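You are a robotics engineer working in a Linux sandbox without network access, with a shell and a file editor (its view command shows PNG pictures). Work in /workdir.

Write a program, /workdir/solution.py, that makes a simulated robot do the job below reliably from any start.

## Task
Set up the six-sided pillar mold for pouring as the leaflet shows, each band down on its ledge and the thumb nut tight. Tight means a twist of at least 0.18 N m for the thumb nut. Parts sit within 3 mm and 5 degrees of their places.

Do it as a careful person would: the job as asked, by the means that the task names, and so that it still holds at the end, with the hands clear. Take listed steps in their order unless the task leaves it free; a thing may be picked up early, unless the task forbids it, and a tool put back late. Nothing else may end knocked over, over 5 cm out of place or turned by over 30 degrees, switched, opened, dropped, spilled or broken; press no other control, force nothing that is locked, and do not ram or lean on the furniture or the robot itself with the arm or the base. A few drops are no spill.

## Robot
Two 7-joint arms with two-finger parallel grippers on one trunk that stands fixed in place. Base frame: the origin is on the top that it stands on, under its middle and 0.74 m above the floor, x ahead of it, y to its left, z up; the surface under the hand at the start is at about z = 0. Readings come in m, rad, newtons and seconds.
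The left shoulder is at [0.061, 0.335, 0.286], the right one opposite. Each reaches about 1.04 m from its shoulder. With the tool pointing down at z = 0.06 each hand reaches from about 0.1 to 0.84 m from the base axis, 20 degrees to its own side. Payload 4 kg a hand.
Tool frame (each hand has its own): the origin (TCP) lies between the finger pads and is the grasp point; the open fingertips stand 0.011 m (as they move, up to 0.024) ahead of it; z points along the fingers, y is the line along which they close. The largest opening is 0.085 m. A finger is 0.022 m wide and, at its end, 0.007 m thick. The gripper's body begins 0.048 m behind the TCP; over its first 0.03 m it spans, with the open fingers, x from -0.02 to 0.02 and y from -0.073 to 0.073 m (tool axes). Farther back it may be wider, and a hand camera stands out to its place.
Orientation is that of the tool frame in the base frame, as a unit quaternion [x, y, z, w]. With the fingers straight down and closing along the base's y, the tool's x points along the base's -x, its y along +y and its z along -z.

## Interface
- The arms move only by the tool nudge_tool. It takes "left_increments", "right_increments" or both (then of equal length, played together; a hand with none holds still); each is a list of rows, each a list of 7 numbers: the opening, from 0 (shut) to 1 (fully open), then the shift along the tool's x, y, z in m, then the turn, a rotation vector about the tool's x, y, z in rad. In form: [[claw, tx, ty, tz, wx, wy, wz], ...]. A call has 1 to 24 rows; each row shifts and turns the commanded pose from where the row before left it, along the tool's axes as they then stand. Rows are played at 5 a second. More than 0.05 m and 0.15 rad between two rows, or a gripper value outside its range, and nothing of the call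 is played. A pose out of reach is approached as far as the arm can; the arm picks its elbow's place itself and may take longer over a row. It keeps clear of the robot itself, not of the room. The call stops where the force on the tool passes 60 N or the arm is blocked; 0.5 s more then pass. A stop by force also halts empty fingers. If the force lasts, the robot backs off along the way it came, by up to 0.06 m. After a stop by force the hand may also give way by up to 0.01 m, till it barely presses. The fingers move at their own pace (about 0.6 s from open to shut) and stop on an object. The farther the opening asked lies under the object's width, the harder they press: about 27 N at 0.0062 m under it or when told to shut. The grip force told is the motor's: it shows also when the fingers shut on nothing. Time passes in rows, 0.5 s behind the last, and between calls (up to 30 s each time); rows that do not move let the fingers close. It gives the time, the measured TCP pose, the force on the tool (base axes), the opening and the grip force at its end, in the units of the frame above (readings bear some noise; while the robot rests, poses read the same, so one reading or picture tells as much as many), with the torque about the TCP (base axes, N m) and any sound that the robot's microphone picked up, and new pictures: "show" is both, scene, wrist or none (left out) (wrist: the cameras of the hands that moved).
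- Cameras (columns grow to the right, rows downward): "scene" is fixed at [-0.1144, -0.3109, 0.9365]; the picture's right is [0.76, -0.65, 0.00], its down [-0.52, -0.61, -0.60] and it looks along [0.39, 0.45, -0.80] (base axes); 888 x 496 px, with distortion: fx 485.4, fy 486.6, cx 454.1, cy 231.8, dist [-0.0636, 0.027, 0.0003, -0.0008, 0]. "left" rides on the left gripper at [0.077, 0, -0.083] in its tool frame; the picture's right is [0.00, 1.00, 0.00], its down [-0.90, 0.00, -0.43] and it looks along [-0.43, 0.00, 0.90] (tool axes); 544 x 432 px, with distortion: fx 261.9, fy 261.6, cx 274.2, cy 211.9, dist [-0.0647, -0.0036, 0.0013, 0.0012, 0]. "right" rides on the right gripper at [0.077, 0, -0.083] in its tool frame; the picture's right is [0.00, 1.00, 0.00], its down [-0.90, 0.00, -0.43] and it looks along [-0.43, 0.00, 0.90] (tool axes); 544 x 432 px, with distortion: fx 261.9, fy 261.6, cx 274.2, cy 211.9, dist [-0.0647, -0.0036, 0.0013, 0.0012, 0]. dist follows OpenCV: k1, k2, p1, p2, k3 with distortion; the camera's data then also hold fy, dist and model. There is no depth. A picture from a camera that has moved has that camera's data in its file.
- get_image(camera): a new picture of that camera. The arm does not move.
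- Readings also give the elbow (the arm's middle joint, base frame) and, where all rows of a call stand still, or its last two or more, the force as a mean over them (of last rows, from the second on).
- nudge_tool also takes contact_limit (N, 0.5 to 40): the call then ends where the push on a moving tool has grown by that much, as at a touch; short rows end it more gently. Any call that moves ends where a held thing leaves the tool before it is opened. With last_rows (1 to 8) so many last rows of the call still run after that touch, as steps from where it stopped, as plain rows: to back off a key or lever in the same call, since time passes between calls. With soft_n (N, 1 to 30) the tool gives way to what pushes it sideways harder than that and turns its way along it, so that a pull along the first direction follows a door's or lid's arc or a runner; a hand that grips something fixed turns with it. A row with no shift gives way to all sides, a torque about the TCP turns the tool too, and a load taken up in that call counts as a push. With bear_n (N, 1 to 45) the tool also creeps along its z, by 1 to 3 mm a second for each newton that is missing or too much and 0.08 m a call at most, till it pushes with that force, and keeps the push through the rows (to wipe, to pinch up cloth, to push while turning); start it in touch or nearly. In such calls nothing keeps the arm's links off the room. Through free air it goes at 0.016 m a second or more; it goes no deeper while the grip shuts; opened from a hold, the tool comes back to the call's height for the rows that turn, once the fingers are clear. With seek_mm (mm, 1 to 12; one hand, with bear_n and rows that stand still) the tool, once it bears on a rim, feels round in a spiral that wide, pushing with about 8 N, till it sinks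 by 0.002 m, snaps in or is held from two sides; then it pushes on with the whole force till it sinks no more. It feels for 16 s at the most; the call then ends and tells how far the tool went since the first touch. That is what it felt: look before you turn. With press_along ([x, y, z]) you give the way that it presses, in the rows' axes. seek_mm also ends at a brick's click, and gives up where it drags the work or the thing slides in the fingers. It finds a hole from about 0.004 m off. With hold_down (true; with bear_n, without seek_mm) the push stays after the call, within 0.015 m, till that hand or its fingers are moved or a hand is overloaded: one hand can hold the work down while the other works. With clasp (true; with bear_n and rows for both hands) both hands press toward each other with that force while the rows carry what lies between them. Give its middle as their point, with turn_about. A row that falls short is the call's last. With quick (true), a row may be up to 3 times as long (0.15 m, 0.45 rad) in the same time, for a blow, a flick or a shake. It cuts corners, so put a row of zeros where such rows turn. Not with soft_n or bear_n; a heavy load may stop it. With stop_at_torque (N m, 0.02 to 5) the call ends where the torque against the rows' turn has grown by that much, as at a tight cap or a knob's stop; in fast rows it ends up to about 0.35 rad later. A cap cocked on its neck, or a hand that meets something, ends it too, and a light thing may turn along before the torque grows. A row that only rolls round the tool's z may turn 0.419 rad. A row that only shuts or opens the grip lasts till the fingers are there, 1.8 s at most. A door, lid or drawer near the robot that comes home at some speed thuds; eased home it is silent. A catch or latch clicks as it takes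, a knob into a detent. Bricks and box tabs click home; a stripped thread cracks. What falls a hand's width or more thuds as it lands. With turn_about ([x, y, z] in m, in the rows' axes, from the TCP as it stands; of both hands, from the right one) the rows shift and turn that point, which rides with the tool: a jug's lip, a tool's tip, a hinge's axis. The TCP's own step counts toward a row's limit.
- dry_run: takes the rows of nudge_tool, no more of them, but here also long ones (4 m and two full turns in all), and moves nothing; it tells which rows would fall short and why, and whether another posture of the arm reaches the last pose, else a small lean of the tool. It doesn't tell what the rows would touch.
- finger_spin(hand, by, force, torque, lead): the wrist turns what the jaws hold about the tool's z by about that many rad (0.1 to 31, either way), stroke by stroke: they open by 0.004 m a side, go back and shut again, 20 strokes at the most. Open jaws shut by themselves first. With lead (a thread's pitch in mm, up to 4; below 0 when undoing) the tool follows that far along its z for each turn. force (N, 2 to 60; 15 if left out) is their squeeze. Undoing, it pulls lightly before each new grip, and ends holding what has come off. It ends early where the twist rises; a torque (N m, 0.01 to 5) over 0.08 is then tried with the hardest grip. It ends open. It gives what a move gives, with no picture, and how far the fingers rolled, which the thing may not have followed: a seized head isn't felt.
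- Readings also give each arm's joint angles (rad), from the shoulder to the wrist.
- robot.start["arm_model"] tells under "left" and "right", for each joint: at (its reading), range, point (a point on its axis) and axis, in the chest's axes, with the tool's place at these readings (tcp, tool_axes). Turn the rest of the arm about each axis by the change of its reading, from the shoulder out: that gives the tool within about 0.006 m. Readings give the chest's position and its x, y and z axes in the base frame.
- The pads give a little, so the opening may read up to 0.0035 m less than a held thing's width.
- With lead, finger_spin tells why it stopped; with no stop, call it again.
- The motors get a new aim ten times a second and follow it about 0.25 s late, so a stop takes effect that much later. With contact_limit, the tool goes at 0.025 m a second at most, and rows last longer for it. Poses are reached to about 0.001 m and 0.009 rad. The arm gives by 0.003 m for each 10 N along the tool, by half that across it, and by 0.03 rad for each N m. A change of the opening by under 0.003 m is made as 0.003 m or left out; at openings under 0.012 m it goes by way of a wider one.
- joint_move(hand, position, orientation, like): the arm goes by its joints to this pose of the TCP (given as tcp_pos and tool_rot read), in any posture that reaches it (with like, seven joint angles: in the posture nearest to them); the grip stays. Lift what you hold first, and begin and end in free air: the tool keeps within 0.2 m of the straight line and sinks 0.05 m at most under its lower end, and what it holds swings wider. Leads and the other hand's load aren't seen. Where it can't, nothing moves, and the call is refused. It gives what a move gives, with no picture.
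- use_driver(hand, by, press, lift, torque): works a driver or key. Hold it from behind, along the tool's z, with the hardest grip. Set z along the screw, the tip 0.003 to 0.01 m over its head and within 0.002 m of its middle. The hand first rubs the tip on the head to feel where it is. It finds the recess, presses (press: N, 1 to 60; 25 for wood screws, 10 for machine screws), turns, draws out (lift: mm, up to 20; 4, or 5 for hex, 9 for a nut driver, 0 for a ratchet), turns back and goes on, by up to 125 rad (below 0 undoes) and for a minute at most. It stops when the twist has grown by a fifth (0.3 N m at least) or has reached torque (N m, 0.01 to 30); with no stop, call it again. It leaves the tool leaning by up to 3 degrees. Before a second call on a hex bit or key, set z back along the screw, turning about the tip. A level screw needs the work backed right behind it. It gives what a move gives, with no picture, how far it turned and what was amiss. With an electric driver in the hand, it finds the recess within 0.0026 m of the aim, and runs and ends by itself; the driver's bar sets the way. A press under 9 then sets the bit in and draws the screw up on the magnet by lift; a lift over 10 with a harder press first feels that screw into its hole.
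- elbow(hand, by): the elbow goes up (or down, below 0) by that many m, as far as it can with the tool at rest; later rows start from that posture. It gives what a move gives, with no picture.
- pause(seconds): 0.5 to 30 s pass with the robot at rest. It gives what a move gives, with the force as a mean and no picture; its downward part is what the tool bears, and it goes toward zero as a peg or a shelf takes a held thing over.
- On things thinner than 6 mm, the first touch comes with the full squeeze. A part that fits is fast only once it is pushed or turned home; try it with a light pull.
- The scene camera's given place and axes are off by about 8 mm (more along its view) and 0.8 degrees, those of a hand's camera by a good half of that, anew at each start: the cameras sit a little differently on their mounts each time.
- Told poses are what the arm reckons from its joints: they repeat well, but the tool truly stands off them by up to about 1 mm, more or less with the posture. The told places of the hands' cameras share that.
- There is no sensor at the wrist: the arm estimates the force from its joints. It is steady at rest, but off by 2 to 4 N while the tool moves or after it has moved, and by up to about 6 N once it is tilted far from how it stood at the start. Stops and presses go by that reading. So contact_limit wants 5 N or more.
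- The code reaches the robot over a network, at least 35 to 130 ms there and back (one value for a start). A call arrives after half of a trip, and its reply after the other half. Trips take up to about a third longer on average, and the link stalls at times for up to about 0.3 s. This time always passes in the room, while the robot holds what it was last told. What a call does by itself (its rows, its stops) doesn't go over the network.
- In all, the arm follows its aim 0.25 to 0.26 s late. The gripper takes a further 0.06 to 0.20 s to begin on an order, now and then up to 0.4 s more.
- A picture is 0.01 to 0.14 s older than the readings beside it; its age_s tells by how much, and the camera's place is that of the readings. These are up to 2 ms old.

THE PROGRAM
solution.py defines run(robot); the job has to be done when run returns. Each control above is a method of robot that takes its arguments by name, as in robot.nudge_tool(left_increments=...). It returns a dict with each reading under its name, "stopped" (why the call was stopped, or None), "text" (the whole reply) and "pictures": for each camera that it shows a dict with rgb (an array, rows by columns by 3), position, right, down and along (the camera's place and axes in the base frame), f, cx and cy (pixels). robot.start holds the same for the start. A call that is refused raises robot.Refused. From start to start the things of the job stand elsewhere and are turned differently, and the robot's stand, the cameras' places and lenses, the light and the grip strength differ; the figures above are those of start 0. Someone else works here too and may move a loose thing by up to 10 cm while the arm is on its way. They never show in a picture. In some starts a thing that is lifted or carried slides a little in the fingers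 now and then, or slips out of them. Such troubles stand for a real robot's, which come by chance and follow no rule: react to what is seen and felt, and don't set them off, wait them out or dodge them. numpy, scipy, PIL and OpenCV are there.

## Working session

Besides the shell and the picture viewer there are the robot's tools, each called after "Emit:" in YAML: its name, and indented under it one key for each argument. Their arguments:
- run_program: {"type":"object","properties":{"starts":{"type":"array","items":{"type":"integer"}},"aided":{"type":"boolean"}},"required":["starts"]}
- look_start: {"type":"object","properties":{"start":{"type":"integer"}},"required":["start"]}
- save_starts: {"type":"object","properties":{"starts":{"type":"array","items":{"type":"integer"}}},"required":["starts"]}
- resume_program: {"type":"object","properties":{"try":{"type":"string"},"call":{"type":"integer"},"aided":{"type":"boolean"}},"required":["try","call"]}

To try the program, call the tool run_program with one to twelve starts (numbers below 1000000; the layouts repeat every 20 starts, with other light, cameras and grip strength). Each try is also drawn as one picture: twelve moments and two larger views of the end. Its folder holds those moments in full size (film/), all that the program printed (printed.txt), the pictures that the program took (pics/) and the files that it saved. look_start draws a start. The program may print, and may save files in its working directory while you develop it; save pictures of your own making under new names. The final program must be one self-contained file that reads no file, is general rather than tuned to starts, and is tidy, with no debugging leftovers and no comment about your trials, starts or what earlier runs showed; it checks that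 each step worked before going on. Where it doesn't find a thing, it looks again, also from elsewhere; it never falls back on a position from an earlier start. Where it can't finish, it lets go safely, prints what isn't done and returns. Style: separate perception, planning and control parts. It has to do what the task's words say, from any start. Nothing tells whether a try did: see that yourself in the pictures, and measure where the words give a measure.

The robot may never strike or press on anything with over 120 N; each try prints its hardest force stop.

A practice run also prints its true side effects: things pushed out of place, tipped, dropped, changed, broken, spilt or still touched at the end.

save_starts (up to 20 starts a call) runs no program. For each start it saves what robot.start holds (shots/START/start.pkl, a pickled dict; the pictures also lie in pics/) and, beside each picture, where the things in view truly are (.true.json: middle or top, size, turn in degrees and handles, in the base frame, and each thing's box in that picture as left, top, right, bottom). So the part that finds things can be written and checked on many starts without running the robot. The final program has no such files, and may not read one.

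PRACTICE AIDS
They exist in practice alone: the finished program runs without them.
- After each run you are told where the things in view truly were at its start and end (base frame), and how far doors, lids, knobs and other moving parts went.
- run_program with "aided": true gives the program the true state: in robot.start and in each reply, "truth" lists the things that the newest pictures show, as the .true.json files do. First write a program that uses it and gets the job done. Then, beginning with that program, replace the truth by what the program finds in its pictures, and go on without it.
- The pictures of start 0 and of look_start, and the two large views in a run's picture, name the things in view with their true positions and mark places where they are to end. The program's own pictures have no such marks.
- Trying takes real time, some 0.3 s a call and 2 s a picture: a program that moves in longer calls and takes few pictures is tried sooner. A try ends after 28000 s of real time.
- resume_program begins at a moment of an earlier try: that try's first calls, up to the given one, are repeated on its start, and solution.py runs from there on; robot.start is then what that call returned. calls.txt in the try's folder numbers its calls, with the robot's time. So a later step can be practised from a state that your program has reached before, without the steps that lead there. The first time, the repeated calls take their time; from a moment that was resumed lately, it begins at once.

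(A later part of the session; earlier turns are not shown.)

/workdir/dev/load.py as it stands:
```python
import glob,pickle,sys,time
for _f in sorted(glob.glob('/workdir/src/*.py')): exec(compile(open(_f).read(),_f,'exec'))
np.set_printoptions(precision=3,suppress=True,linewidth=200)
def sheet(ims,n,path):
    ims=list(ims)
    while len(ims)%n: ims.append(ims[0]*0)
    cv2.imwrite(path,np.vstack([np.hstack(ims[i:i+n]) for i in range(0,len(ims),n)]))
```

Emit:
run_program:
  starts: [100,101,102,103,104,105,106,107,108,109]
  aided: true

```text
start 100: the program ran to its end; ended at 87 s after 50 calls; force stops 0; side effects: none; picture: runs/016_start100/film.png
truly, at the start (base frame, m): mold foot middle [0.355, 0.058, 0.015], turned -83.0 degrees; wick pin middle [0.26, 0.389, 0.064], turned -117.0 degrees; mold seal middle [0.364, 0.416, 0.012], turned -113.0 degrees; mold half middle [0.145, 0.212, 0.055], turned -168.0 degrees; mold half middle [0.332, 0.236, 0.055], turned 65.0 degrees; wide band middle [0.161, 0.138, 0.008], turned 0.0 degrees; narrow band middle [0.239, -0.21, 0.008], turned -7.0 degrees; centering cap middle [0.37, -0.274, 0.008], turned -147.0 degrees; thumb nut middle [0.191, 0.053, 0.01], turned -136.0 degrees; leaflet middle [0.591, 0.079, 0.133], turned -99.0 degrees; fall candle middle [0.938, 0.4, 0.084], turned -98.0 degrees
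truly, at the end (base frame, m): mold foot middle [0.355, 0.058, 0.015], turned -83.0 degrees; wick pin middle [0.26, 0.389, 0.064], turned -117.0 degrees; mold seal middle [0.364, 0.416, 0.012], turned -113.0 degrees; mold half middle [0.145, 0.212, 0.055], turned -168.0 degrees; mold half middle [0.332, 0.236, 0.055], turned 65.0 degrees; wide band middle [0.161, 0.138, 0.008], turned 0.0 degrees; narrow band middle [0.239, -0.21, 0.008], turned -7.0 degrees; centering cap middle [0.37, -0.274, 0.008], turned -147.0 degrees; thumb nut middle [0.191, 0.053, 0.01], turned -136.0 degrees
time 86.8 20

start 101: the program ran to its end; ended at 91 s after 49 calls; force stops 0; side effects: none; picture: runs/016_start101/film.png
truly, at the start (base frame, m): mold foot middle [0.243, 0.049, 0.015], turned -91.0 degrees; wick pin middle [0.383, -0.029, 0.064], turned -15.0 degrees; mold seal middle [0.053, 0.129, 0.012], turned -61.0 degrees; mold half middle [0.248, 0.209, 0.055], turned 72.0 degrees; mold half middle [0.37, 0.198, 0.055], turned -52.0 degrees; wide band middle [0.119, -0.216, 0.008], turned 29.0 degrees; narrow band middle [0.108, -0.052, 0.008], turned -166.0 degrees; centering cap middle [0.4, -0.131, 0.008], turned -27.0 degrees; thumb nut middle [0.331, -0.267, 0.01], turned 137.0 degrees; leaflet middle [0.564, 0.052, 0.133], turned -87.0 degrees; fall candle middle [0.885, -0.218, 0.084], turned -83.0 degrees
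truly, at the end (base frame, m): mold foot middle [0.243, 0.049, 0.015], turned -91.0 degrees; wick pin middle [0.383, -0.029, 0.064], turned -15.0 degrees; mold seal middle [0.053, 0.129, 0.012], turned -61.0 degrees; mold half middle [0.248, 0.209, 0.055], turned 72.0 degrees; mold half middle [0.37, 0.198, 0.055], turned -52.0 degrees; wide band middle [0.119, -0.216, 0.008], turned 29.0 degrees; narrow band middle [0.108, -0.052, 0.008], turned -166.0 degrees; centering cap middle [0.4, -0.131, 0.008], turned -27.0 degrees; thumb nut middle [0.331, -0.267, 0.01], turned 137.0 degrees
left [0.36 0.2  0.35] err 0.8 0.4 elbow 0.27 [-0.623, 0.7, -1.888, 1.651, 0.66, 1.712, 0.501]
left [0.55 0.02 0.35] err 2.0 0.3 elbow 0.14 [0.241, 0.92, -1.339, 0.688, 0.981, 1.93, 0.96]
left [0.24 0.05 0.2 ] err 1.1 0.2 elbow 0.34 [0.059, 0.944, -1.747, 1.99, 0.932, 1.459, 1.122]
left [0.24 0.05 0.17] err 0.7 0.4 elbow 0.17 [0.148, 0.518, -1.176, 2.042, 0.595, 0.974, -0.642]
right [0.24 0.05 0.2 ] err 0.5 0.3 elbow 0.22 [0.351, 0.752, -1.311, 1.733, 0.763, 1.269, 1.478]
time 90.5 20

start 102: the program ran to its end; ended at 89 s after 49 calls; force stops 0; side effects: none; picture: runs/016_start102/film.png
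truly, at the start (base frame, m): mold foot middle [0.393, 0.024, 0.015], turned -71.0 degrees; wick pin middle [0.404, 0.206, 0.064], turned 93.0 degrees; mold seal middle [0.313, 0.289, 0.012], turned -161.0 degrees; mold half middle [0.262, 0.11, 0.055], turned 84.0 degrees; mold half middle [0.334, 0.446, 0.055], turned 71.0 degrees; wide band middle [0.246, -0.013, 0.008], turned 2.0 degrees; narrow band middle [0.111, -0.028, 0.008], turned -36.0 degrees; centering cap middle [0.474, -0.166, 0.008], turned 177.0 degrees; thumb nut middle [0.151, 0.102, 0.01], turned 83.0 degrees; leaflet middle [0.613, 0.158, 0.133], turned -93.0 degrees
truly, at the end (base frame, m): mold foot middle [0.393, 0.024, 0.015], turned -71.0 degrees; wick pin middle [0.404, 0.206, 0.064], turned 93.0 degrees; mold seal middle [0.313, 0.289, 0.012], turned -161.0 degrees; mold half middle [0.262, 0.11, 0.055], turned 84.0 degrees; mold half middle [0.334, 0.446, 0.055], turned 71.0 degrees; wide band middle [0.246, -0.013, 0.008], turned 2.0 degrees; narrow band middle [0.111, -0.028, 0.008], turned -36.0 degrees; centering cap middle [0.474, -0.166, 0.008], turned 177.0 degrees; thumb nut middle [0.151, 0.102, 0.01], turned 83.0 degrees
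right [0.39 0.02 0.2 ] err 1.2 0.4 elbow 0.17 [1.442, 0.707, 1.101, 1.56, -0.656, 1.281, -1.616]
time 89.4 20

start 103: the program ran to its end; ended at 89 s after 49 calls; force stops 0; side effects: none; picture: runs/016_start103/film.png
truly, at the start (base frame, m): mold foot middle [0.394, -0.104, 0.015], turned 76.0 degrees; wick pin middle [0.185, -0.013, 0.064], turned 44.0 degrees; mold seal middle [0.403, 0.112, 0.012], turned -1.0 degrees; mold half middle [0.395, 0.035, 0.055], turned 127.0 degrees; mold half middle [0.217, 0.1, 0.055], turned -159.0 degrees; wide band middle [0.27, -0.354, 0.008], turned -8.0 degrees; narrow band middle [0.299, -0.247, 0.008], turned 98.0 degrees; centering cap middle [0.179, -0.208, 0.008], turned 161.0 degrees; thumb nut middle [0.267, -0.172, 0.01], turned -167.0 degrees; leaflet middle [0.605, -0.046, 0.133], turned -88.0 degrees
truly, at the end (base frame, m): mold foot middle [0.394, -0.104, 0.015], turned 76.0 degrees; wick pin middle [0.185, -0.013, 0.064], turned 44.0 degrees; mold seal middle [0.403, 0.112, 0.012], turned -1.0 degrees; mold half middle [0.395, 0.035, 0.055], turned 127.0 degrees; mold half middle [0.217, 0.1, 0.055], turned -159.0 degrees; wide band middle [0.27, -0.354, 0.008], turned -8.0 degrees; narrow band middle [0.299, -0.247, 0.008], turned 98.0 degrees; centering cap middle [0.179, -0.208, 0.008], turned 161.0 degrees; thumb nut middle [0.267, -0.172, 0.01], turned -167.0 degrees
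right [ 0.39 -0.1   0.17] err 0.6 0.1 elbow 0.14 [-0.028, 0.557, -0.908, 1.838, 0.515, 1.004, -0.497]
right [ 0.39 -0.1   0.2 ] err 1.0 0.4 elbow 0.28 [-0.229, 0.867, -1.508, 1.782, 0.885, 1.386, 1.339]
time 89.4 20

start 104: the program ran to its end; ended at 87 s after 49 calls; force stops 0; side effects: none; picture: runs/016_start104/film.png
truly, at the start (base frame, m): mold foot middle [0.373, 0.02, 0.015], turned 83.0 degrees; wick pin middle [0.155, 0.057, 0.064], turned 76.0 degrees; mold seal middle [0.39, -0.172, 0.012], turned -148.0 degrees; mold half middle [0.163, -0.162, 0.055], turned -125.0 degrees; mold half middle [0.252, -0.077, 0.055], turned 69.0 degrees; wide band middle [0.637, -0.081, 0.008], turned 115.0 degrees; narrow band middle [0.679, -0.205, 0.008], turned -32.0 degrees; centering cap middle [0.629, 0.085, 0.008], turned -73.0 degrees; thumb nut middle [0.723, 0.079, 0.01], turned -23.0 degrees; leaflet middle [0.469, 0.246, 0.133], turned -1.0 degrees
truly, at the end (base frame, m): mold foot middle [0.373, 0.02, 0.015], turned 83.0 degrees; wick pin middle [0.155, 0.057, 0.064], turned 76.0 degrees; mold seal middle [0.39, -0.172, 0.012], turned -148.0 degrees; mold half middle [0.163, -0.162, 0.055], turned -125.0 degrees; mold half middle [0.252, -0.077, 0.055], turned 69.0 degrees; wide band middle [0.637, -0.081, 0.008], turned 115.0 degrees; narrow band middle [0.679, -0.205, 0.008], turned -32.0 degrees; centering cap middle [0.629, 0.085, 0.008], turned -73.0 degrees; thumb nut middle [0.723, 0.079, 0.01], turned -23.0 degrees; leaflet middle [0.469, 0.246, 0.133], turned -1.0 degrees; fall candle middle [0.576, 0.585, 0.084], turned 0.0 degrees; pillar candle middle [0.33, 0.79, 0.211], turned 114.0 degrees; pillar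 candle middle [0.44, 0.79, 0.196], turned -50.0 degrees; pillar candle middle [0.55, 0.79, 0.181], turned -130.0 degrees
right [ 0.4  -0.14  0.35] err 1.9 0.4 elbow 0.13 [-0.307, 0.407, -1.216, 1.485, 0.387, 1.515, -1.257]
right [ 0.36 -0.2   0.35] err 1.6 0.2 elbow 0.31 [-0.574, 0.784, -1.969, 1.66, 0.726, 1.782, 0.396]
right [ 0.55 -0.02  0.35] err 1.5 0.4 elbow 0.13 [0.246, 0.925, -1.33, 0.679, 0.974, 1.934, 0.967]
right [0.37 0.02 0.17] err 1.2 0.4 elbow 0.22 [0.185, 0.853, -1.206, 1.613, 0.827, 1.267, -0.695]
right [0.37 0.02 0.2 ] err 1.0 0.2 elbow 0.32 [0.148, 1.101, -1.642, 1.562, 1.101, 1.639, 1.297]
right [ 0.4  -0.44  0.42] err 1.9 0.3 elbow 0.18 [-1.276, 0.504, -1.637, 1.358, 0.513, 1.794, -0.253]
time 87.2 20

start 105: the program ran to its end; ended at 90 s after 50 calls; force stops 0; side effects: none; picture: runs/016_start105/film.png
truly, at the start (base frame, m): mold foot middle [0.176, -0.157, 0.015], turned 30.0 degrees; wick pin middle [0.453, -0.04, 0.064], turned 71.0 degrees; mold seal middle [0.343, 0.035, 0.012], turned -110.0 degrees; mold half middle [0.438, -0.186, 0.055], turned -19.0 degrees; mold half middle [0.285, 0.133, 0.055], turned -31.0 degrees; wide band middle [0.675, 0.06, 0.008], turned 132.0 degrees; narrow band middle [0.558, 0.03, 0.008], turned -21.0 degrees; centering cap middle [0.558, -0.123, 0.008], turned 50.0 degrees; thumb nut middle [0.784, -0.09, 0.01], turned 16.0 degrees; leaflet middle [0.535, 0.276, 0.133], turned 0.0 degrees
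truly, at the end (base frame, m): mold foot middle [0.176, -0.157, 0.015], turned 30.0 degrees; wick pin middle [0.453, -0.04, 0.064], turned 71.0 degrees; mold seal middle [0.343, 0.035, 0.012], turned -110.0 degrees; mold half middle [0.438, -0.186, 0.055], turned -19.0 degrees; mold half middle [0.285, 0.133, 0.055], turned -31.0 degrees; wide band middle [0.675, 0.06, 0.008], turned 132.0 degrees; narrow band middle [0.558, 0.03, 0.008], turned -21.0 degrees; centering cap middle [0.558, -0.123, 0.008], turned 50.0 degrees; thumb nut middle [0.784, -0.09, 0.01], turned 16.0 degrees; fall candle middle [0.434, 0.587, 0.084], turned -6.0 degrees; fall candle middle [0.292, 0.585, 0.084], turned 9.0 degrees; leaflet middle [0.535, 0.276, 0.133], turned 0.0 degrees; fall candle middle [0.576, 0.585, 0.084], turned 0.0 degrees; pillar candle middle [0.33, 0.79, 0.211], turned 114.0 degrees; pillar candle middle [0.44, 0.79, 0.196], turned -50.0 degrees
left [ 0.18 -0.16  0.2 ] err 1.8 0.4 elbow 0.13 [0.876, 0.684, -0.808, 1.459, 0.51, 1.222, 1.792]
time 89.9 20

start 106: the program ran to its end; ended at 92 s after 49 calls; force stops 0; side effects: none; picture: runs/016_start106/film.png
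truly, at the start (base frame, m): mold foot middle [0.548, -0.172, 0.015], turned -54.0 degrees; wick pin middle [0.346, -0.17, 0.064], turned 143.0 degrees; mold seal middle [0.376, 0.087, 0.012], turned -176.0 degrees; mold half middle [0.264, 0.015, 0.055], turned -33.0 degrees; mold half middle [0.273, 0.097, 0.055], turned 173.0 degrees; wide band middle [0.541, 0.081, 0.008], turned -167.0 degrees; narrow band middle [0.687, -0.01, 0.008], turned -118.0 degrees; centering cap middle [0.373, 0.003, 0.008], turned 108.0 degrees; thumb nut middle [0.687, -0.172, 0.01], turned 132.0 degrees; leaflet middle [0.495, 0.265, 0.133], turned -1.0 degrees
truly, at the end (base frame, m): mold foot middle [0.548, -0.172, 0.015], turned -54.0 degrees; wick pin middle [0.346, -0.17, 0.064], turned 143.0 degrees; mold seal middle [0.376, 0.087, 0.012], turned -176.0 degrees; mold half middle [0.264, 0.015, 0.055], turned -33.0 degrees; mold half middle [0.273, 0.097, 0.055], turned 173.0 degrees; wide band middle [0.541, 0.081, 0.008], turned -167.0 degrees; narrow band middle [0.687, -0.01, 0.008], turned -118.0 degrees; centering cap middle [0.373, 0.003, 0.008], turned 108.0 degrees; thumb nut middle [0.687, -0.172, 0.01], turned 132.0 degrees; fall candle middle [0.434, 0.587, 0.084], turned -6.0 degrees; fall candle middle [0.292, 0.585, 0.084], turned 9.0 degrees; leaflet middle [0.495, 0.265, 0.133], turned -1.0 degrees; fall candle middle [0.576, 0.585, 0.084], turned 0.0 degrees; pillar candle middle [0.33, 0.79, 0.211], turned 114.0 degrees; pillar candle middle [0.44, 0.79, 0.196], turned -50.0 degrees
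right [ 0.55 -0.17  0.2 ] err 1.4 0.5 elbow 0.17 [-0.236, 0.813, -1.068, 1.403, 0.712, 1.335, 1.67]
time 92.1 20

start 107: the program ran to its end; ended at 89 s after 48 calls; force stops 0; side effects: none; picture: runs/016_start107/film.png
truly, at the start (base frame, m): mold foot middle [0.199, 0.222, 0.015], turned -172.0 degrees; wick pin middle [0.292, 0.341, 0.064], turned -88.0 degrees; mold seal middle [0.275, 0.485, 0.012], turned -97.0 degrees; mold half middle [0.385, 0.275, 0.055], turned 105.0 degrees; mold half middle [0.463, 0.332, 0.055], turned -43.0 degrees; wide band middle [0.26, 0.03, 0.008], turned 172.0 degrees; narrow band middle [0.185, -0.059, 0.008], turned -170.0 degrees; centering cap middle [0.391, 0.171, 0.008], turned -157.0 degrees; thumb nut middle [0.384, -0.11, 0.01], turned -136.0 degrees; leaflet middle [0.573, 0.059, 0.133], turned -92.0 degrees
truly, at the end (base frame, m): mold foot middle [0.199, 0.222, 0.015], turned -172.0 degrees; wick pin middle [0.292, 0.341, 0.064], turned -88.0 degrees; mold seal middle [0.275, 0.485, 0.012], turned -97.0 degrees; mold half middle [0.385, 0.275, 0.055], turned 105.0 degrees; mold half middle [0.463, 0.332, 0.055], turned -43.0 degrees; wide band middle [0.26, 0.03, 0.008], turned 172.0 degrees; narrow band middle [0.185, -0.059, 0.008], turned -170.0 degrees; centering cap middle [0.391, 0.171, 0.008], turned -157.0 degrees; thumb nut middle [0.384, -0.11, 0.01], turned -136.0 degrees
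right [0.2  0.22 0.2 ] err 0.9 0.4 elbow 0.14 [1.775, 0.84, 0.967, 1.21, -0.661, 1.41, -1.747]
time 88.6 20

start 108: the program ran to its end; ended at 89 s after 50 calls; force stops 0; side effects: none; picture: runs/016_start108/film.png
truly, at the start (base frame, m): mold foot middle [0.244, -0.095, 0.015], turned 86.0 degrees; wick pin middle [0.065, 0.139, 0.064], turned -151.0 degrees; mold seal middle [0.108, 0.036, 0.012], turned 154.0 degrees; mold half middle [0.338, 0.053, 0.055], turned -164.0 degrees; mold half middle [0.249, 0.062, 0.055], turned 107.0 degrees; wide band middle [0.179, -0.37, 0.008], turned -143.0 degrees; narrow band middle [0.184, -0.258, 0.008], turned 175.0 degrees; centering cap middle [0.301, -0.387, 0.008], turned -50.0 degrees; leaflet middle [0.5, -0.099, 0.133], turned -91.0 degrees
truly, at the end (base frame, m): mold foot middle [0.244, -0.095, 0.015], turned 86.0 degrees; wick pin middle [0.065, 0.139, 0.064], turned -151.0 degrees; mold seal middle [0.108, 0.036, 0.012], turned 154.0 degrees; mold half middle [0.338, 0.053, 0.055], turned -164.0 degrees; mold half middle [0.249, 0.062, 0.055], turned 107.0 degrees; wide band middle [0.179, -0.37, 0.008], turned -143.0 degrees; narrow band middle [0.184, -0.258, 0.008], turned 175.0 degrees; centering cap middle [0.301, -0.387, 0.008], turned -50.0 degrees; thumb nut middle [0.087, -0.052, 0.01], turned 93.0 degrees
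left [ 0.24 -0.1   0.2 ] err 1.6 0.2 elbow 0.17 [1.852, 0.672, 1.15, 1.641, -0.639, 1.255, -1.604]
left [0.4  0.44 0.42] err 1.0 0.3 elbow 0.21 [1.784, -0.572, 1.325, 1.412, 0.572, 1.838, -0.333]
time 88.9 20

start 109: the program ran to its end; ended at 87 s after 49 calls; force stops 0; side effects: none; picture: runs/016_start109/film.png
truly, at the start (base frame, m): mold foot middle [0.361, -0.003, 0.015], turned 15.0 degrees; wick pin middle [0.212, 0.071, 0.064], turned 43.0 degrees; mold seal middle [0.226, -0.041, 0.012], turned 86.0 degrees; mold half middle [0.187, 0.169, 0.055], turned -139.0 degrees; mold half middle [0.456, 0.238, 0.055], turned 7.0 degrees; wide band middle [0.257, -0.374, 0.008], turned -112.0 degrees; narrow band middle [0.238, -0.211, 0.008], turned -119.0 degrees; centering cap middle [0.398, -0.364, 0.008], turned 24.0 degrees; thumb nut middle [0.36, -0.226, 0.01], turned 44.0 degrees; leaflet middle [0.607, -0.077, 0.133], turned -96.0 degrees
truly, at the end (base frame, m): mold foot middle [0.361, -0.003, 0.015], turned 15.0 degrees; wick pin middle [0.212, 0.071, 0.064], turned 43.0 degrees; mold seal middle [0.226, -0.041, 0.012], turned 86.0 degrees; mold half middle [0.187, 0.169, 0.055], turned -139.0 degrees; mold half middle [0.456, 0.238, 0.055], turned 7.0 degrees; wide band middle [0.257, -0.374, 0.008], turned -112.0 degrees; narrow band middle [0.238, -0.211, 0.008], turned -119.0 degrees; centering cap middle [0.398, -0.364, 0.008], turned 24.0 degrees; thumb nut middle [0.36, -0.226, 0.01], turned 44.0 degrees
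right [ 0.36 -0.    0.2 ] err 0.3 0.3 elbow 0.23 [0.093, 0.817, -1.33, 1.656, 0.817, 1.33, 1.464]
time 87.1 20
```

Emit:
run_program:
  starts: [110,111,112,113,114,115,116,117,118,119]
  aided: true

```text
start 110: the program ran to its end; ended at 89 s after 49 calls; force stops 0; side effects: none; picture: runs/017_start110/film.png
truly, at the start (base frame, m): mold foot middle [0.19, -0.077, 0.015], turned -85.0 degrees; wick pin middle [0.436, 0.091, 0.064], turned 94.0 degrees; mold seal middle [0.181, 0.15, 0.012], turned 29.0 degrees; mold half middle [0.322, 0.216, 0.055], turned -110.0 degrees; mold half middle [0.208, 0.294, 0.055], turned 118.0 degrees; wide band middle [0.343, -0.415, 0.008], turned 113.0 degrees; narrow band middle [0.404, -0.233, 0.008], turned 44.0 degrees; centering cap middle [0.423, -0.069, 0.008], turned 110.0 degrees; thumb nut middle [0.305, 0.059, 0.01], turned -69.0 degrees; leaflet middle [0.607, -0.003, 0.133], turned -94.0 degrees
truly, at the end (base frame, m): mold foot middle [0.19, -0.077, 0.015], turned -85.0 degrees; wick pin middle [0.436, 0.091, 0.064], turned 94.0 degrees; mold seal middle [0.181, 0.15, 0.012], turned 29.0 degrees; mold half middle [0.322, 0.216, 0.055], turned -110.0 degrees; mold half middle [0.208, 0.294, 0.055], turned 118.0 degrees; wide band middle [0.343, -0.415, 0.008], turned 113.0 degrees; narrow band middle [0.404, -0.233, 0.008], turned 44.0 degrees; centering cap middle [0.423, -0.069, 0.008], turned 110.0 degrees; thumb nut middle [0.305, 0.059, 0.01], turned -69.0 degrees
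left [0.36 0.2  0.35] err 0.9 0.4 elbow 0.22 [-0.707, 0.552, -1.761, 1.655, 0.538, 1.593, 0.679]
left [0.55 0.02 0.35] err 2.6 0.6 elbow 0.12 [0.251, 0.899, -1.225, 0.679, 0.887, 1.904, 0.991]
left [ 0.19 -0.08  0.2 ] err 1.4 0.5 elbow 0.29 [0.49, 0.946, -1.538, 1.707, 0.96, 1.47, 1.304]
left [ 0.19 -0.08  0.17] err 1.0 0.5 elbow 0.17 [0.611, 0.649, -1.007, 1.761, 0.613, 1.079, -0.571]
time 88.9 20

start 111: the program ran to its end; ended at 90 s after 49 calls; force stops 0; side effects: none; picture: runs/017_start111/film.png
truly, at the start (base frame, m): mold foot middle [0.537, -0.048, 0.015], turned -4.0 degrees; wick pin middle [0.713, 0.176, 0.064], turned -154.0 degrees; mold seal middle [0.807, 0.062, 0.012], turned -122.0 degrees; mold half middle [0.605, 0.228, 0.055], turned 34.0 degrees; mold half middle [0.542, 0.108, 0.055], turned 154.0 degrees; wide band middle [0.412, 0.275, 0.008], turned 81.0 degrees; narrow band middle [0.41, 0.106, 0.008], turned 19.0 degrees; centering cap middle [0.192, -0.039, 0.008], turned 67.0 degrees; thumb nut middle [0.137, 0.039, 0.01], turned -47.0 degrees; leaflet middle [0.621, -0.241, 0.133], turned 176.0 degrees
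truly, at the end (base frame, m): mold foot middle [0.537, -0.048, 0.015], turned -4.0 degrees; wick pin middle [0.713, 0.176, 0.064], turned -154.0 degrees; mold seal middle [0.807, 0.062, 0.012], turned -122.0 degrees; mold half middle [0.605, 0.228, 0.055], turned 34.0 degrees; mold half middle [0.542, 0.108, 0.055], turned 154.0 degrees; wide band middle [0.412, 0.275, 0.008], turned 81.0 degrees; narrow band middle [0.41, 0.106, 0.008], turned 19.0 degrees; centering cap middle [0.192, -0.039, 0.008], turned 67.0 degrees; thumb nut middle [0.137, 0.039, 0.01], turned -47.0 degrees; fall candle middle [0.424, -0.585, 0.084], turned -180.0 degrees; fall candle middle [0.282, -0.585, 0.084], turned -173.0 degrees; fall candle middle [0.566, -0.587, 0.084], turned 174.0 degrees; pillar candle middle [0.45, -0.79, 0.181], turned 50.0 degrees; pillar candle middle [0.56, -0.79, 0.196], turned 130.0 degrees
left [ 0.54 -0.05  0.2 ] err 2.1 0.3 elbow 0.13 [0.328, 0.976, -0.951, 0.958, 0.744, 1.504, 1.813]
time 89.8 20

start 112: the program ran to its end; ended at 88 s after 49 calls; force stops 0; side effects: none; picture: runs/017_start112/film.png
truly, at the start (base frame, m): mold foot middle [0.315, 0.08, 0.015], turned 166.0 degrees; wick pin middle [0.138, 0.248, 0.064], turned -85.0 degrees; mold seal middle [0.392, 0.248, 0.012], turned -110.0 degrees; mold half middle [0.459, 0.069, 0.055], turned 115.0 degrees; mold half middle [0.307, 0.378, 0.055], turned -51.0 degrees; wide band middle [0.265, 0.281, 0.008], turned -13.0 degrees; narrow band middle [0.262, -0.183, 0.008], turned 153.0 degrees; centering cap middle [0.463, -0.156, 0.008], turned -105.0 degrees; thumb nut middle [0.295, -0.311, 0.01], turned 149.0 degrees; leaflet middle [0.617, 0.098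, 0.133], turned -89.0 degrees
truly, at the end (base frame, m): mold foot middle [0.315, 0.08, 0.015], turned 166.0 degrees; wick pin middle [0.138, 0.248, 0.064], turned -85.0 degrees; mold seal middle [0.392, 0.248, 0.012], turned -110.0 degrees; mold half middle [0.459, 0.069, 0.055], turned 115.0 degrees; mold half middle [0.307, 0.378, 0.055], turned -51.0 degrees; wide band middle [0.265, 0.281, 0.008], turned -13.0 degrees; narrow band middle [0.262, -0.183, 0.008], turned 153.0 degrees; centering cap middle [0.463, -0.156, 0.008], turned -105.0 degrees; thumb nut middle [0.295, -0.311, 0.01], turned 149.0 degrees
right [0.32 0.08 0.2 ] err 1.7 0.4 elbow 0.14 [0.492, 0.67, -0.881, 1.518, 0.532, 1.208, 1.759]
time 88.0 20

start 113: the program ran to its end; ended at 91 s after 49 calls; force stops 0; side effects: none; picture: runs/017_start113/film.png
truly, at the start (base frame, m): mold foot middle [0.345, -0.025, 0.015], turned -13.0 degrees; wick pin middle [0.366, 0.098, 0.064], turned -164.0 degrees; mold seal middle [0.255, 0.104, 0.012], turned -140.0 degrees; mold half middle [0.19, 0.003, 0.055], turned 49.0 degrees; mold half middle [0.378, 0.349, 0.055], turned 124.0 degrees; wide band middle [0.187, -0.182, 0.008], turned 82.0 degrees; narrow band middle [0.412, -0.314, 0.008], turned -99.0 degrees; centering cap middle [0.318, -0.172, 0.008], turned -87.0 degrees; thumb nut middle [0.457, -0.221, 0.01], turned -8.0 degrees; leaflet middle [0.592, 0.042, 0.133], turned -88.0 degrees
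truly, at the end (base frame, m): mold foot middle [0.345, -0.025, 0.015], turned -13.0 degrees; wick pin middle [0.366, 0.098, 0.064], turned -164.0 degrees; mold seal middle [0.255, 0.104, 0.012], turned -140.0 degrees; mold half middle [0.19, 0.003, 0.055], turned 49.0 degrees; mold half middle [0.378, 0.349, 0.055], turned 124.0 degrees; wide band middle [0.187, -0.182, 0.008], turned 82.0 degrees; narrow band middle [0.412, -0.314, 0.008], turned -99.0 degrees; centering cap middle [0.318, -0.172, 0.008], turned -87.0 degrees; thumb nut middle [0.457, -0.221, 0.01], turned -8.0 degrees
right [ 0.34 -0.02  0.17] err 1.6 0.4 elbow 0.12 [0.264, 0.553, -0.815, 1.798, 0.471, 0.995, -0.443]
right [ 0.34 -0.02  0.2 ] err 0.4 0.4 elbow 0.25 [0.03, 0.82, -1.41, 1.742, 0.838, 1.337, 1.395]
time 90.8 20

start 114: the program ran to its end; ended at 86 s after 49 calls; force stops 0; side effects: none; picture: runs/017_start114/film.png
truly, at the start (base frame, m): mold foot middle [0.208, 0.196, 0.015], turned -92.0 degrees; wick pin middle [0.379, 0.214, 0.064], turned -118.0 degrees; mold seal middle [0.292, 0.487, 0.012], turned 95.0 degrees; mold half middle [0.425, 0.051, 0.055], turned -178.0 degrees; mold half middle [0.403, 0.329, 0.055], turned 1.0 degrees; wide band middle [0.3, 0.062, 0.008], turned -138.0 degrees; narrow band middle [0.223, -0.212, 0.008], turned -168.0 degrees; centering cap middle [0.365, -0.114, 0.008], turned -54.0 degrees; thumb nut middle [0.44, -0.209, 0.01], turned 9.0 degrees; leaflet middle [0.608, 0.221, 0.133], turned -96.0 degrees
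truly, at the end (base frame, m): mold foot middle [0.208, 0.196, 0.015], turned -92.0 degrees; wick pin middle [0.379, 0.214, 0.064], turned -118.0 degrees; mold seal middle [0.292, 0.487, 0.012], turned 95.0 degrees; mold half middle [0.425, 0.051, 0.055], turned -178.0 degrees; mold half middle [0.403, 0.329, 0.055], turned 1.0 degrees; wide band middle [0.3, 0.062, 0.008], turned -138.0 degrees; narrow band middle [0.223, -0.212, 0.008], turned -168.0 degrees; centering cap middle [0.365, -0.114, 0.008], turned -54.0 degrees; thumb nut middle [0.44, -0.209, 0.01], turned 9.0 degrees; leaflet middle [0.608, 0.221, 0.133], turned -96.0 degrees
time 85.9 20

start 115: the program ran to its end; ended at 88 s after 50 calls; force stops 0; side effects: none; picture: runs/017_start115/film.png
truly, at the start (base frame, m): mold foot middle [0.317, 0.018, 0.015], turned -15.0 degrees; wick pin middle [0.376, 0.332, 0.064], turned -119.0 degrees; mold seal middle [0.316, 0.144, 0.012], turned 15.0 degrees; mold half middle [0.159, 0.05, 0.055], turned 71.0 degrees; mold half middle [0.241, 0.26, 0.055], turned 155.0 degrees; wide band middle [0.156, -0.127, 0.008], turned -26.0 degrees; narrow band middle [0.322, -0.293, 0.008], turned -159.0 degrees; centering cap middle [0.539, -0.23, 0.008], turned 118.0 degrees; thumb nut middle [0.345, -0.208, 0.01], turned 130.0 degrees; leaflet middle [0.527, 0.058, 0.133], turned -86.0 degrees
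truly, at the end (base frame, m): mold foot middle [0.317, 0.018, 0.015], turned -15.0 degrees; wick pin middle [0.376, 0.332, 0.064], turned -119.0 degrees; mold seal middle [0.316, 0.144, 0.012], turned 15.0 degrees; mold half middle [0.159, 0.05, 0.055], turned 71.0 degrees; mold half middle [0.241, 0.26, 0.055], turned 155.0 degrees; wide band middle [0.156, -0.127, 0.008], turned -26.0 degrees; narrow band middle [0.322, -0.293, 0.008], turned -159.0 degrees; centering cap middle [0.539, -0.23, 0.008], turned 118.0 degrees; thumb nut middle [0.345, -0.208, 0.01], turned 130.0 degrees
right [0.32 0.02 0.2 ] err 0.6 0.4 elbow 0.22 [0.19, 0.77, -1.293, 1.693, 0.771, 1.286, 1.487]
time 88.3 20

start 116: the program ran to its end; ended at 91 s after 49 calls; force stops 0; side effects: none; picture: runs/017_start116/film.png
truly, at the start (base frame, m): mold foot middle [0.349, 0.003, 0.015], turned -89.0 degrees; wick pin middle [0.389, 0.187, 0.064], turned -72.0 degrees; mold seal middle [0.087, 0.106, 0.012], turned 6.0 degrees; mold half middle [0.262, 0.185, 0.055], turned -36.0 degrees; mold half middle [0.357, 0.337, 0.055], turned -92.0 degrees; wide band middle [0.175, -0.144, 0.008], turned -31.0 degrees; narrow band middle [0.138, -0.023, 0.008], turned -134.0 degrees; centering cap middle [0.278, -0.193, 0.008], turned 9.0 degrees; thumb nut middle [0.308, -0.34, 0.01], turned -154.0 degrees; leaflet middle [0.566, -0.082, 0.133], turned -97.0 degrees
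truly, at the end (base frame, m): mold foot middle [0.349, 0.003, 0.015], turned -89.0 degrees; wick pin middle [0.389, 0.187, 0.064], turned -72.0 degrees; mold seal middle [0.087, 0.106, 0.012], turned 6.0 degrees; mold half middle [0.262, 0.185, 0.055], turned -36.0 degrees; mold half middle [0.357, 0.337, 0.055], turned -92.0 degrees; wide band middle [0.175, -0.144, 0.008], turned -31.0 degrees; narrow band middle [0.138, -0.023, 0.008], turned -134.0 degrees; centering cap middle [0.278, -0.193, 0.008], turned 9.0 degrees; thumb nut middle [0.308, -0.34, 0.01], turned -154.0 degrees
left [0.35 0.   0.2 ] err 2.0 0.4 elbow 0.16 [0.19, 0.641, -1.051, 1.684, 0.602, 1.169, 1.648]
right [0.35 0.   0.2 ] err 0.7 0.5 elbow 0.13 [0.286, 0.569, -0.871, 1.672, 0.475, 1.119, 1.782]
time 90.5 20

start 117: the program ran to its end; ended at 85 s after 49 calls; force stops 0; side effects: none; picture: runs/017_start117/film.png
truly, at the start (base frame, m): mold foot middle [0.362, 0.013, 0.015], turned -22.0 degrees; wick pin middle [0.377, 0.42, 0.064], turned 175.0 degrees; mold seal middle [0.193, 0.236, 0.012], turned 74.0 degrees; mold half middle [0.376, 0.236, 0.055], turned 87.0 degrees; mold half middle [0.188, 0.132, 0.055], turned 137.0 degrees; wide band middle [0.183, 0.032, 0.008], turned -81.0 degrees; narrow band middle [0.195, -0.154, 0.008], turned -48.0 degrees; centering cap middle [0.306, 0.185, 0.008], turned -3.0 degrees; thumb nut middle [0.347, -0.15, 0.01], turned 81.0 degrees; leaflet middle [0.579, -0.021, 0.133], turned -88.0 degrees
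truly, at the end (base frame, m): mold foot middle [0.362, 0.013, 0.015], turned -22.0 degrees; wick pin middle [0.377, 0.42, 0.064], turned 175.0 degrees; mold seal middle [0.193, 0.236, 0.012], turned 74.0 degrees; mold half middle [0.376, 0.236, 0.055], turned 87.0 degrees; mold half middle [0.188, 0.132, 0.055], turned 137.0 degrees; wide band middle [0.183, 0.032, 0.008], turned -81.0 degrees; narrow band middle [0.195, -0.154, 0.008], turned -48.0 degrees; centering cap middle [0.306, 0.185, 0.008], turned -3.0 degrees; thumb nut middle [0.347, -0.15, 0.01], turned 81.0 degrees
left [0.36 0.01 0.2 ] err 1.5 0.4 elbow 0.17 [0.159, 0.646, -1.052, 1.677, 0.607, 1.182, 1.648]
right [0.36 0.01 0.2 ] err 0.8 0.2 elbow 0.22 [0.148, 0.822, -1.293, 1.611, 0.812, 1.339, 1.494]
time 85.4 20

start 118: the program ran to its end; ended at 90 s after 50 calls; force stops 0; side effects: none; picture: runs/017_start118/film.png
truly, at the start (base frame, m): mold foot middle [0.267, -0.016, 0.015], turned 4.0 degrees; wick pin middle [0.031, 0.139, 0.064], turned 160.0 degrees; mold seal middle [0.201, 0.321, 0.012], turned 10.0 degrees; mold half middle [0.317, 0.301, 0.055], turned 1.0 degrees; mold half middle [0.212, 0.186, 0.055], turned -59.0 degrees; wide band middle [0.206, -0.268, 0.008], turned 154.0 degrees; narrow band middle [0.396, -0.147, 0.008], turned 61.0 degrees; centering cap middle [0.307, 0.212, 0.008], turned 38.0 degrees; thumb nut middle [0.139, -0.031, 0.01], turned 172.0 degrees; leaflet middle [0.504, 0.184, 0.133], turned -94.0 degrees; fall candle middle [0.835, -0.026, 0.084], turned -90.0 degrees; fall candle middle [0.835, -0.168, 0.084], turned -83.0 degrees
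truly, at the end (base frame, m): mold foot middle [0.267, -0.016, 0.015], turned 4.0 degrees; wick pin middle [0.031, 0.139, 0.064], turned 160.0 degrees; mold seal middle [0.201, 0.321, 0.012], turned 10.0 degrees; mold half middle [0.317, 0.301, 0.055], turned 1.0 degrees; mold half middle [0.212, 0.186, 0.055], turned -59.0 degrees; wide band middle [0.206, -0.268, 0.008], turned 154.0 degrees; narrow band middle [0.396, -0.147, 0.008], turned 61.0 degrees; centering cap middle [0.307, 0.212, 0.008], turned 38.0 degrees; thumb nut middle [0.139, -0.031, 0.01], turned 172.0 degrees; leaflet middle [0.504, 0.184, 0.133], turned -94.0 degrees
left [ 0.27 -0.02  0.2 ] err 3.8 0.3 elbow 0.21 [0.237, 0.688, -1.272, 1.799, 0.714, 1.206, 1.506]
time 89.8 20

start 119: the program ran to its end; ended at 92 s after 49 calls; force stops 0; side effects: none; picture: runs/017_start119/film.png
truly, at the start (base frame, m): mold foot middle [0.376, -0.031, 0.015], turned 71.0 degrees; wick pin middle [0.162, -0.216, 0.064], turned -99.0 degrees; mold seal middle [0.541, 0.02, 0.012], turned -71.0 degrees; mold half middle [0.123, -0.02, 0.055], turned -165.0 degrees; mold half middle [0.093, 0.071, 0.055], turned 109.0 degrees; wide band middle [0.511, -0.225, 0.008], turned -36.0 degrees; narrow band middle [0.635, -0.134, 0.008], turned -15.0 degrees; centering cap middle [0.635, -0.235, 0.008], turned 166.0 degrees; thumb nut middle [0.737, 0.043, 0.01], turned 104.0 degrees; leaflet middle [0.393, 0.214, 0.133], turned 5.0 degrees; fall candle middle [0.476, 0.585, 0.084], turned 0.0 degrees
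truly, at the end (base frame, m): mold foot middle [0.376, -0.031, 0.015], turned 71.0 degrees; wick pin middle [0.162, -0.216, 0.064], turned -99.0 degrees; mold seal middle [0.541, 0.02, 0.012], turned -71.0 degrees; mold half middle [0.123, -0.02, 0.055], turned -165.0 degrees; mold half middle [0.093, 0.071, 0.055], turned 109.0 degrees; wide band middle [0.511, -0.225, 0.008], turned -36.0 degrees; narrow band middle [0.635, -0.134, 0.008], turned -15.0 degrees; centering cap middle [0.635, -0.235, 0.008], turned 166.0 degrees; thumb nut middle [0.737, 0.043, 0.01], turned 104.0 degrees; fall candle middle [0.334, 0.587, 0.084], turned -6.0 degrees; fall candle middle [0.476, 0.585, 0.084], turned 0.0 degrees; leaflet middle [0.393, 0.214, 0.133], turned 5.0 degrees; pillar candle middle [0.34, 0.79, 0.196], turned -50.0 degrees; fall candle middle [0.192, 0.585, 0.084], turned 9.0 degrees; fall candle middle [0.618, 0.585, 0.084], turned 7.0 degrees; pillar candle middle [0.23, 0.79, 0.211], turned 114.0 degrees
right [ 0.38 -0.03  0.2 ] err 1.3 0.3 elbow 0.23 [0.01, 0.812, -1.349, 1.681, 0.817, 1.332, 1.449]
time 91.8 20
```

```bash
cd /workdir && python - <<'E'
exec(open('/workdir/dev/load.py').read())
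S=pickle.load(open('runs/016_start104/shots.pkl','rb'))
sheet([cv2.resize(s['rgb'][:,:,::-1],(380,302),interpolation=cv2.INTER_AREA) for s in S],5,'view/a.png')
print({k:(v if k not in('rgb','truth') else type(v)) for k,v in S[0].items()})
E
```

```text
{'position': array([0.359, 0.457, 0.433]), 'right': array([ 1.   , -0.003, -0.001]), 'down': array([-0.002, -0.903,  0.429]), 'along': array([-0.002, -0.429, -0.903]), 'f': 261.9, 'cx': 274.2, 'cy': 211.9, 'fy': 261.6, 'dist': array([-0.065, -0.004,  0.001,  0.001,  0.   ]), 'model': 'radial', 'age_s': 0.056, 'rgb': <class 'numpy.ndarray'>, 'tag': 'survey', 'hand': 'left', 'truth': <class 'list'>, 'tcp': array([[ 0.003,  1.   , -0.001,  0.36 ],
       [ 1.   , -0.003,  0.004,  0.381],
       [ 0.004, -0.001, -1.   ,  0.349],
       [ 0.   ,  0.   ,  0.   ,  1.   ]]), 'opening': 0.0853}
```

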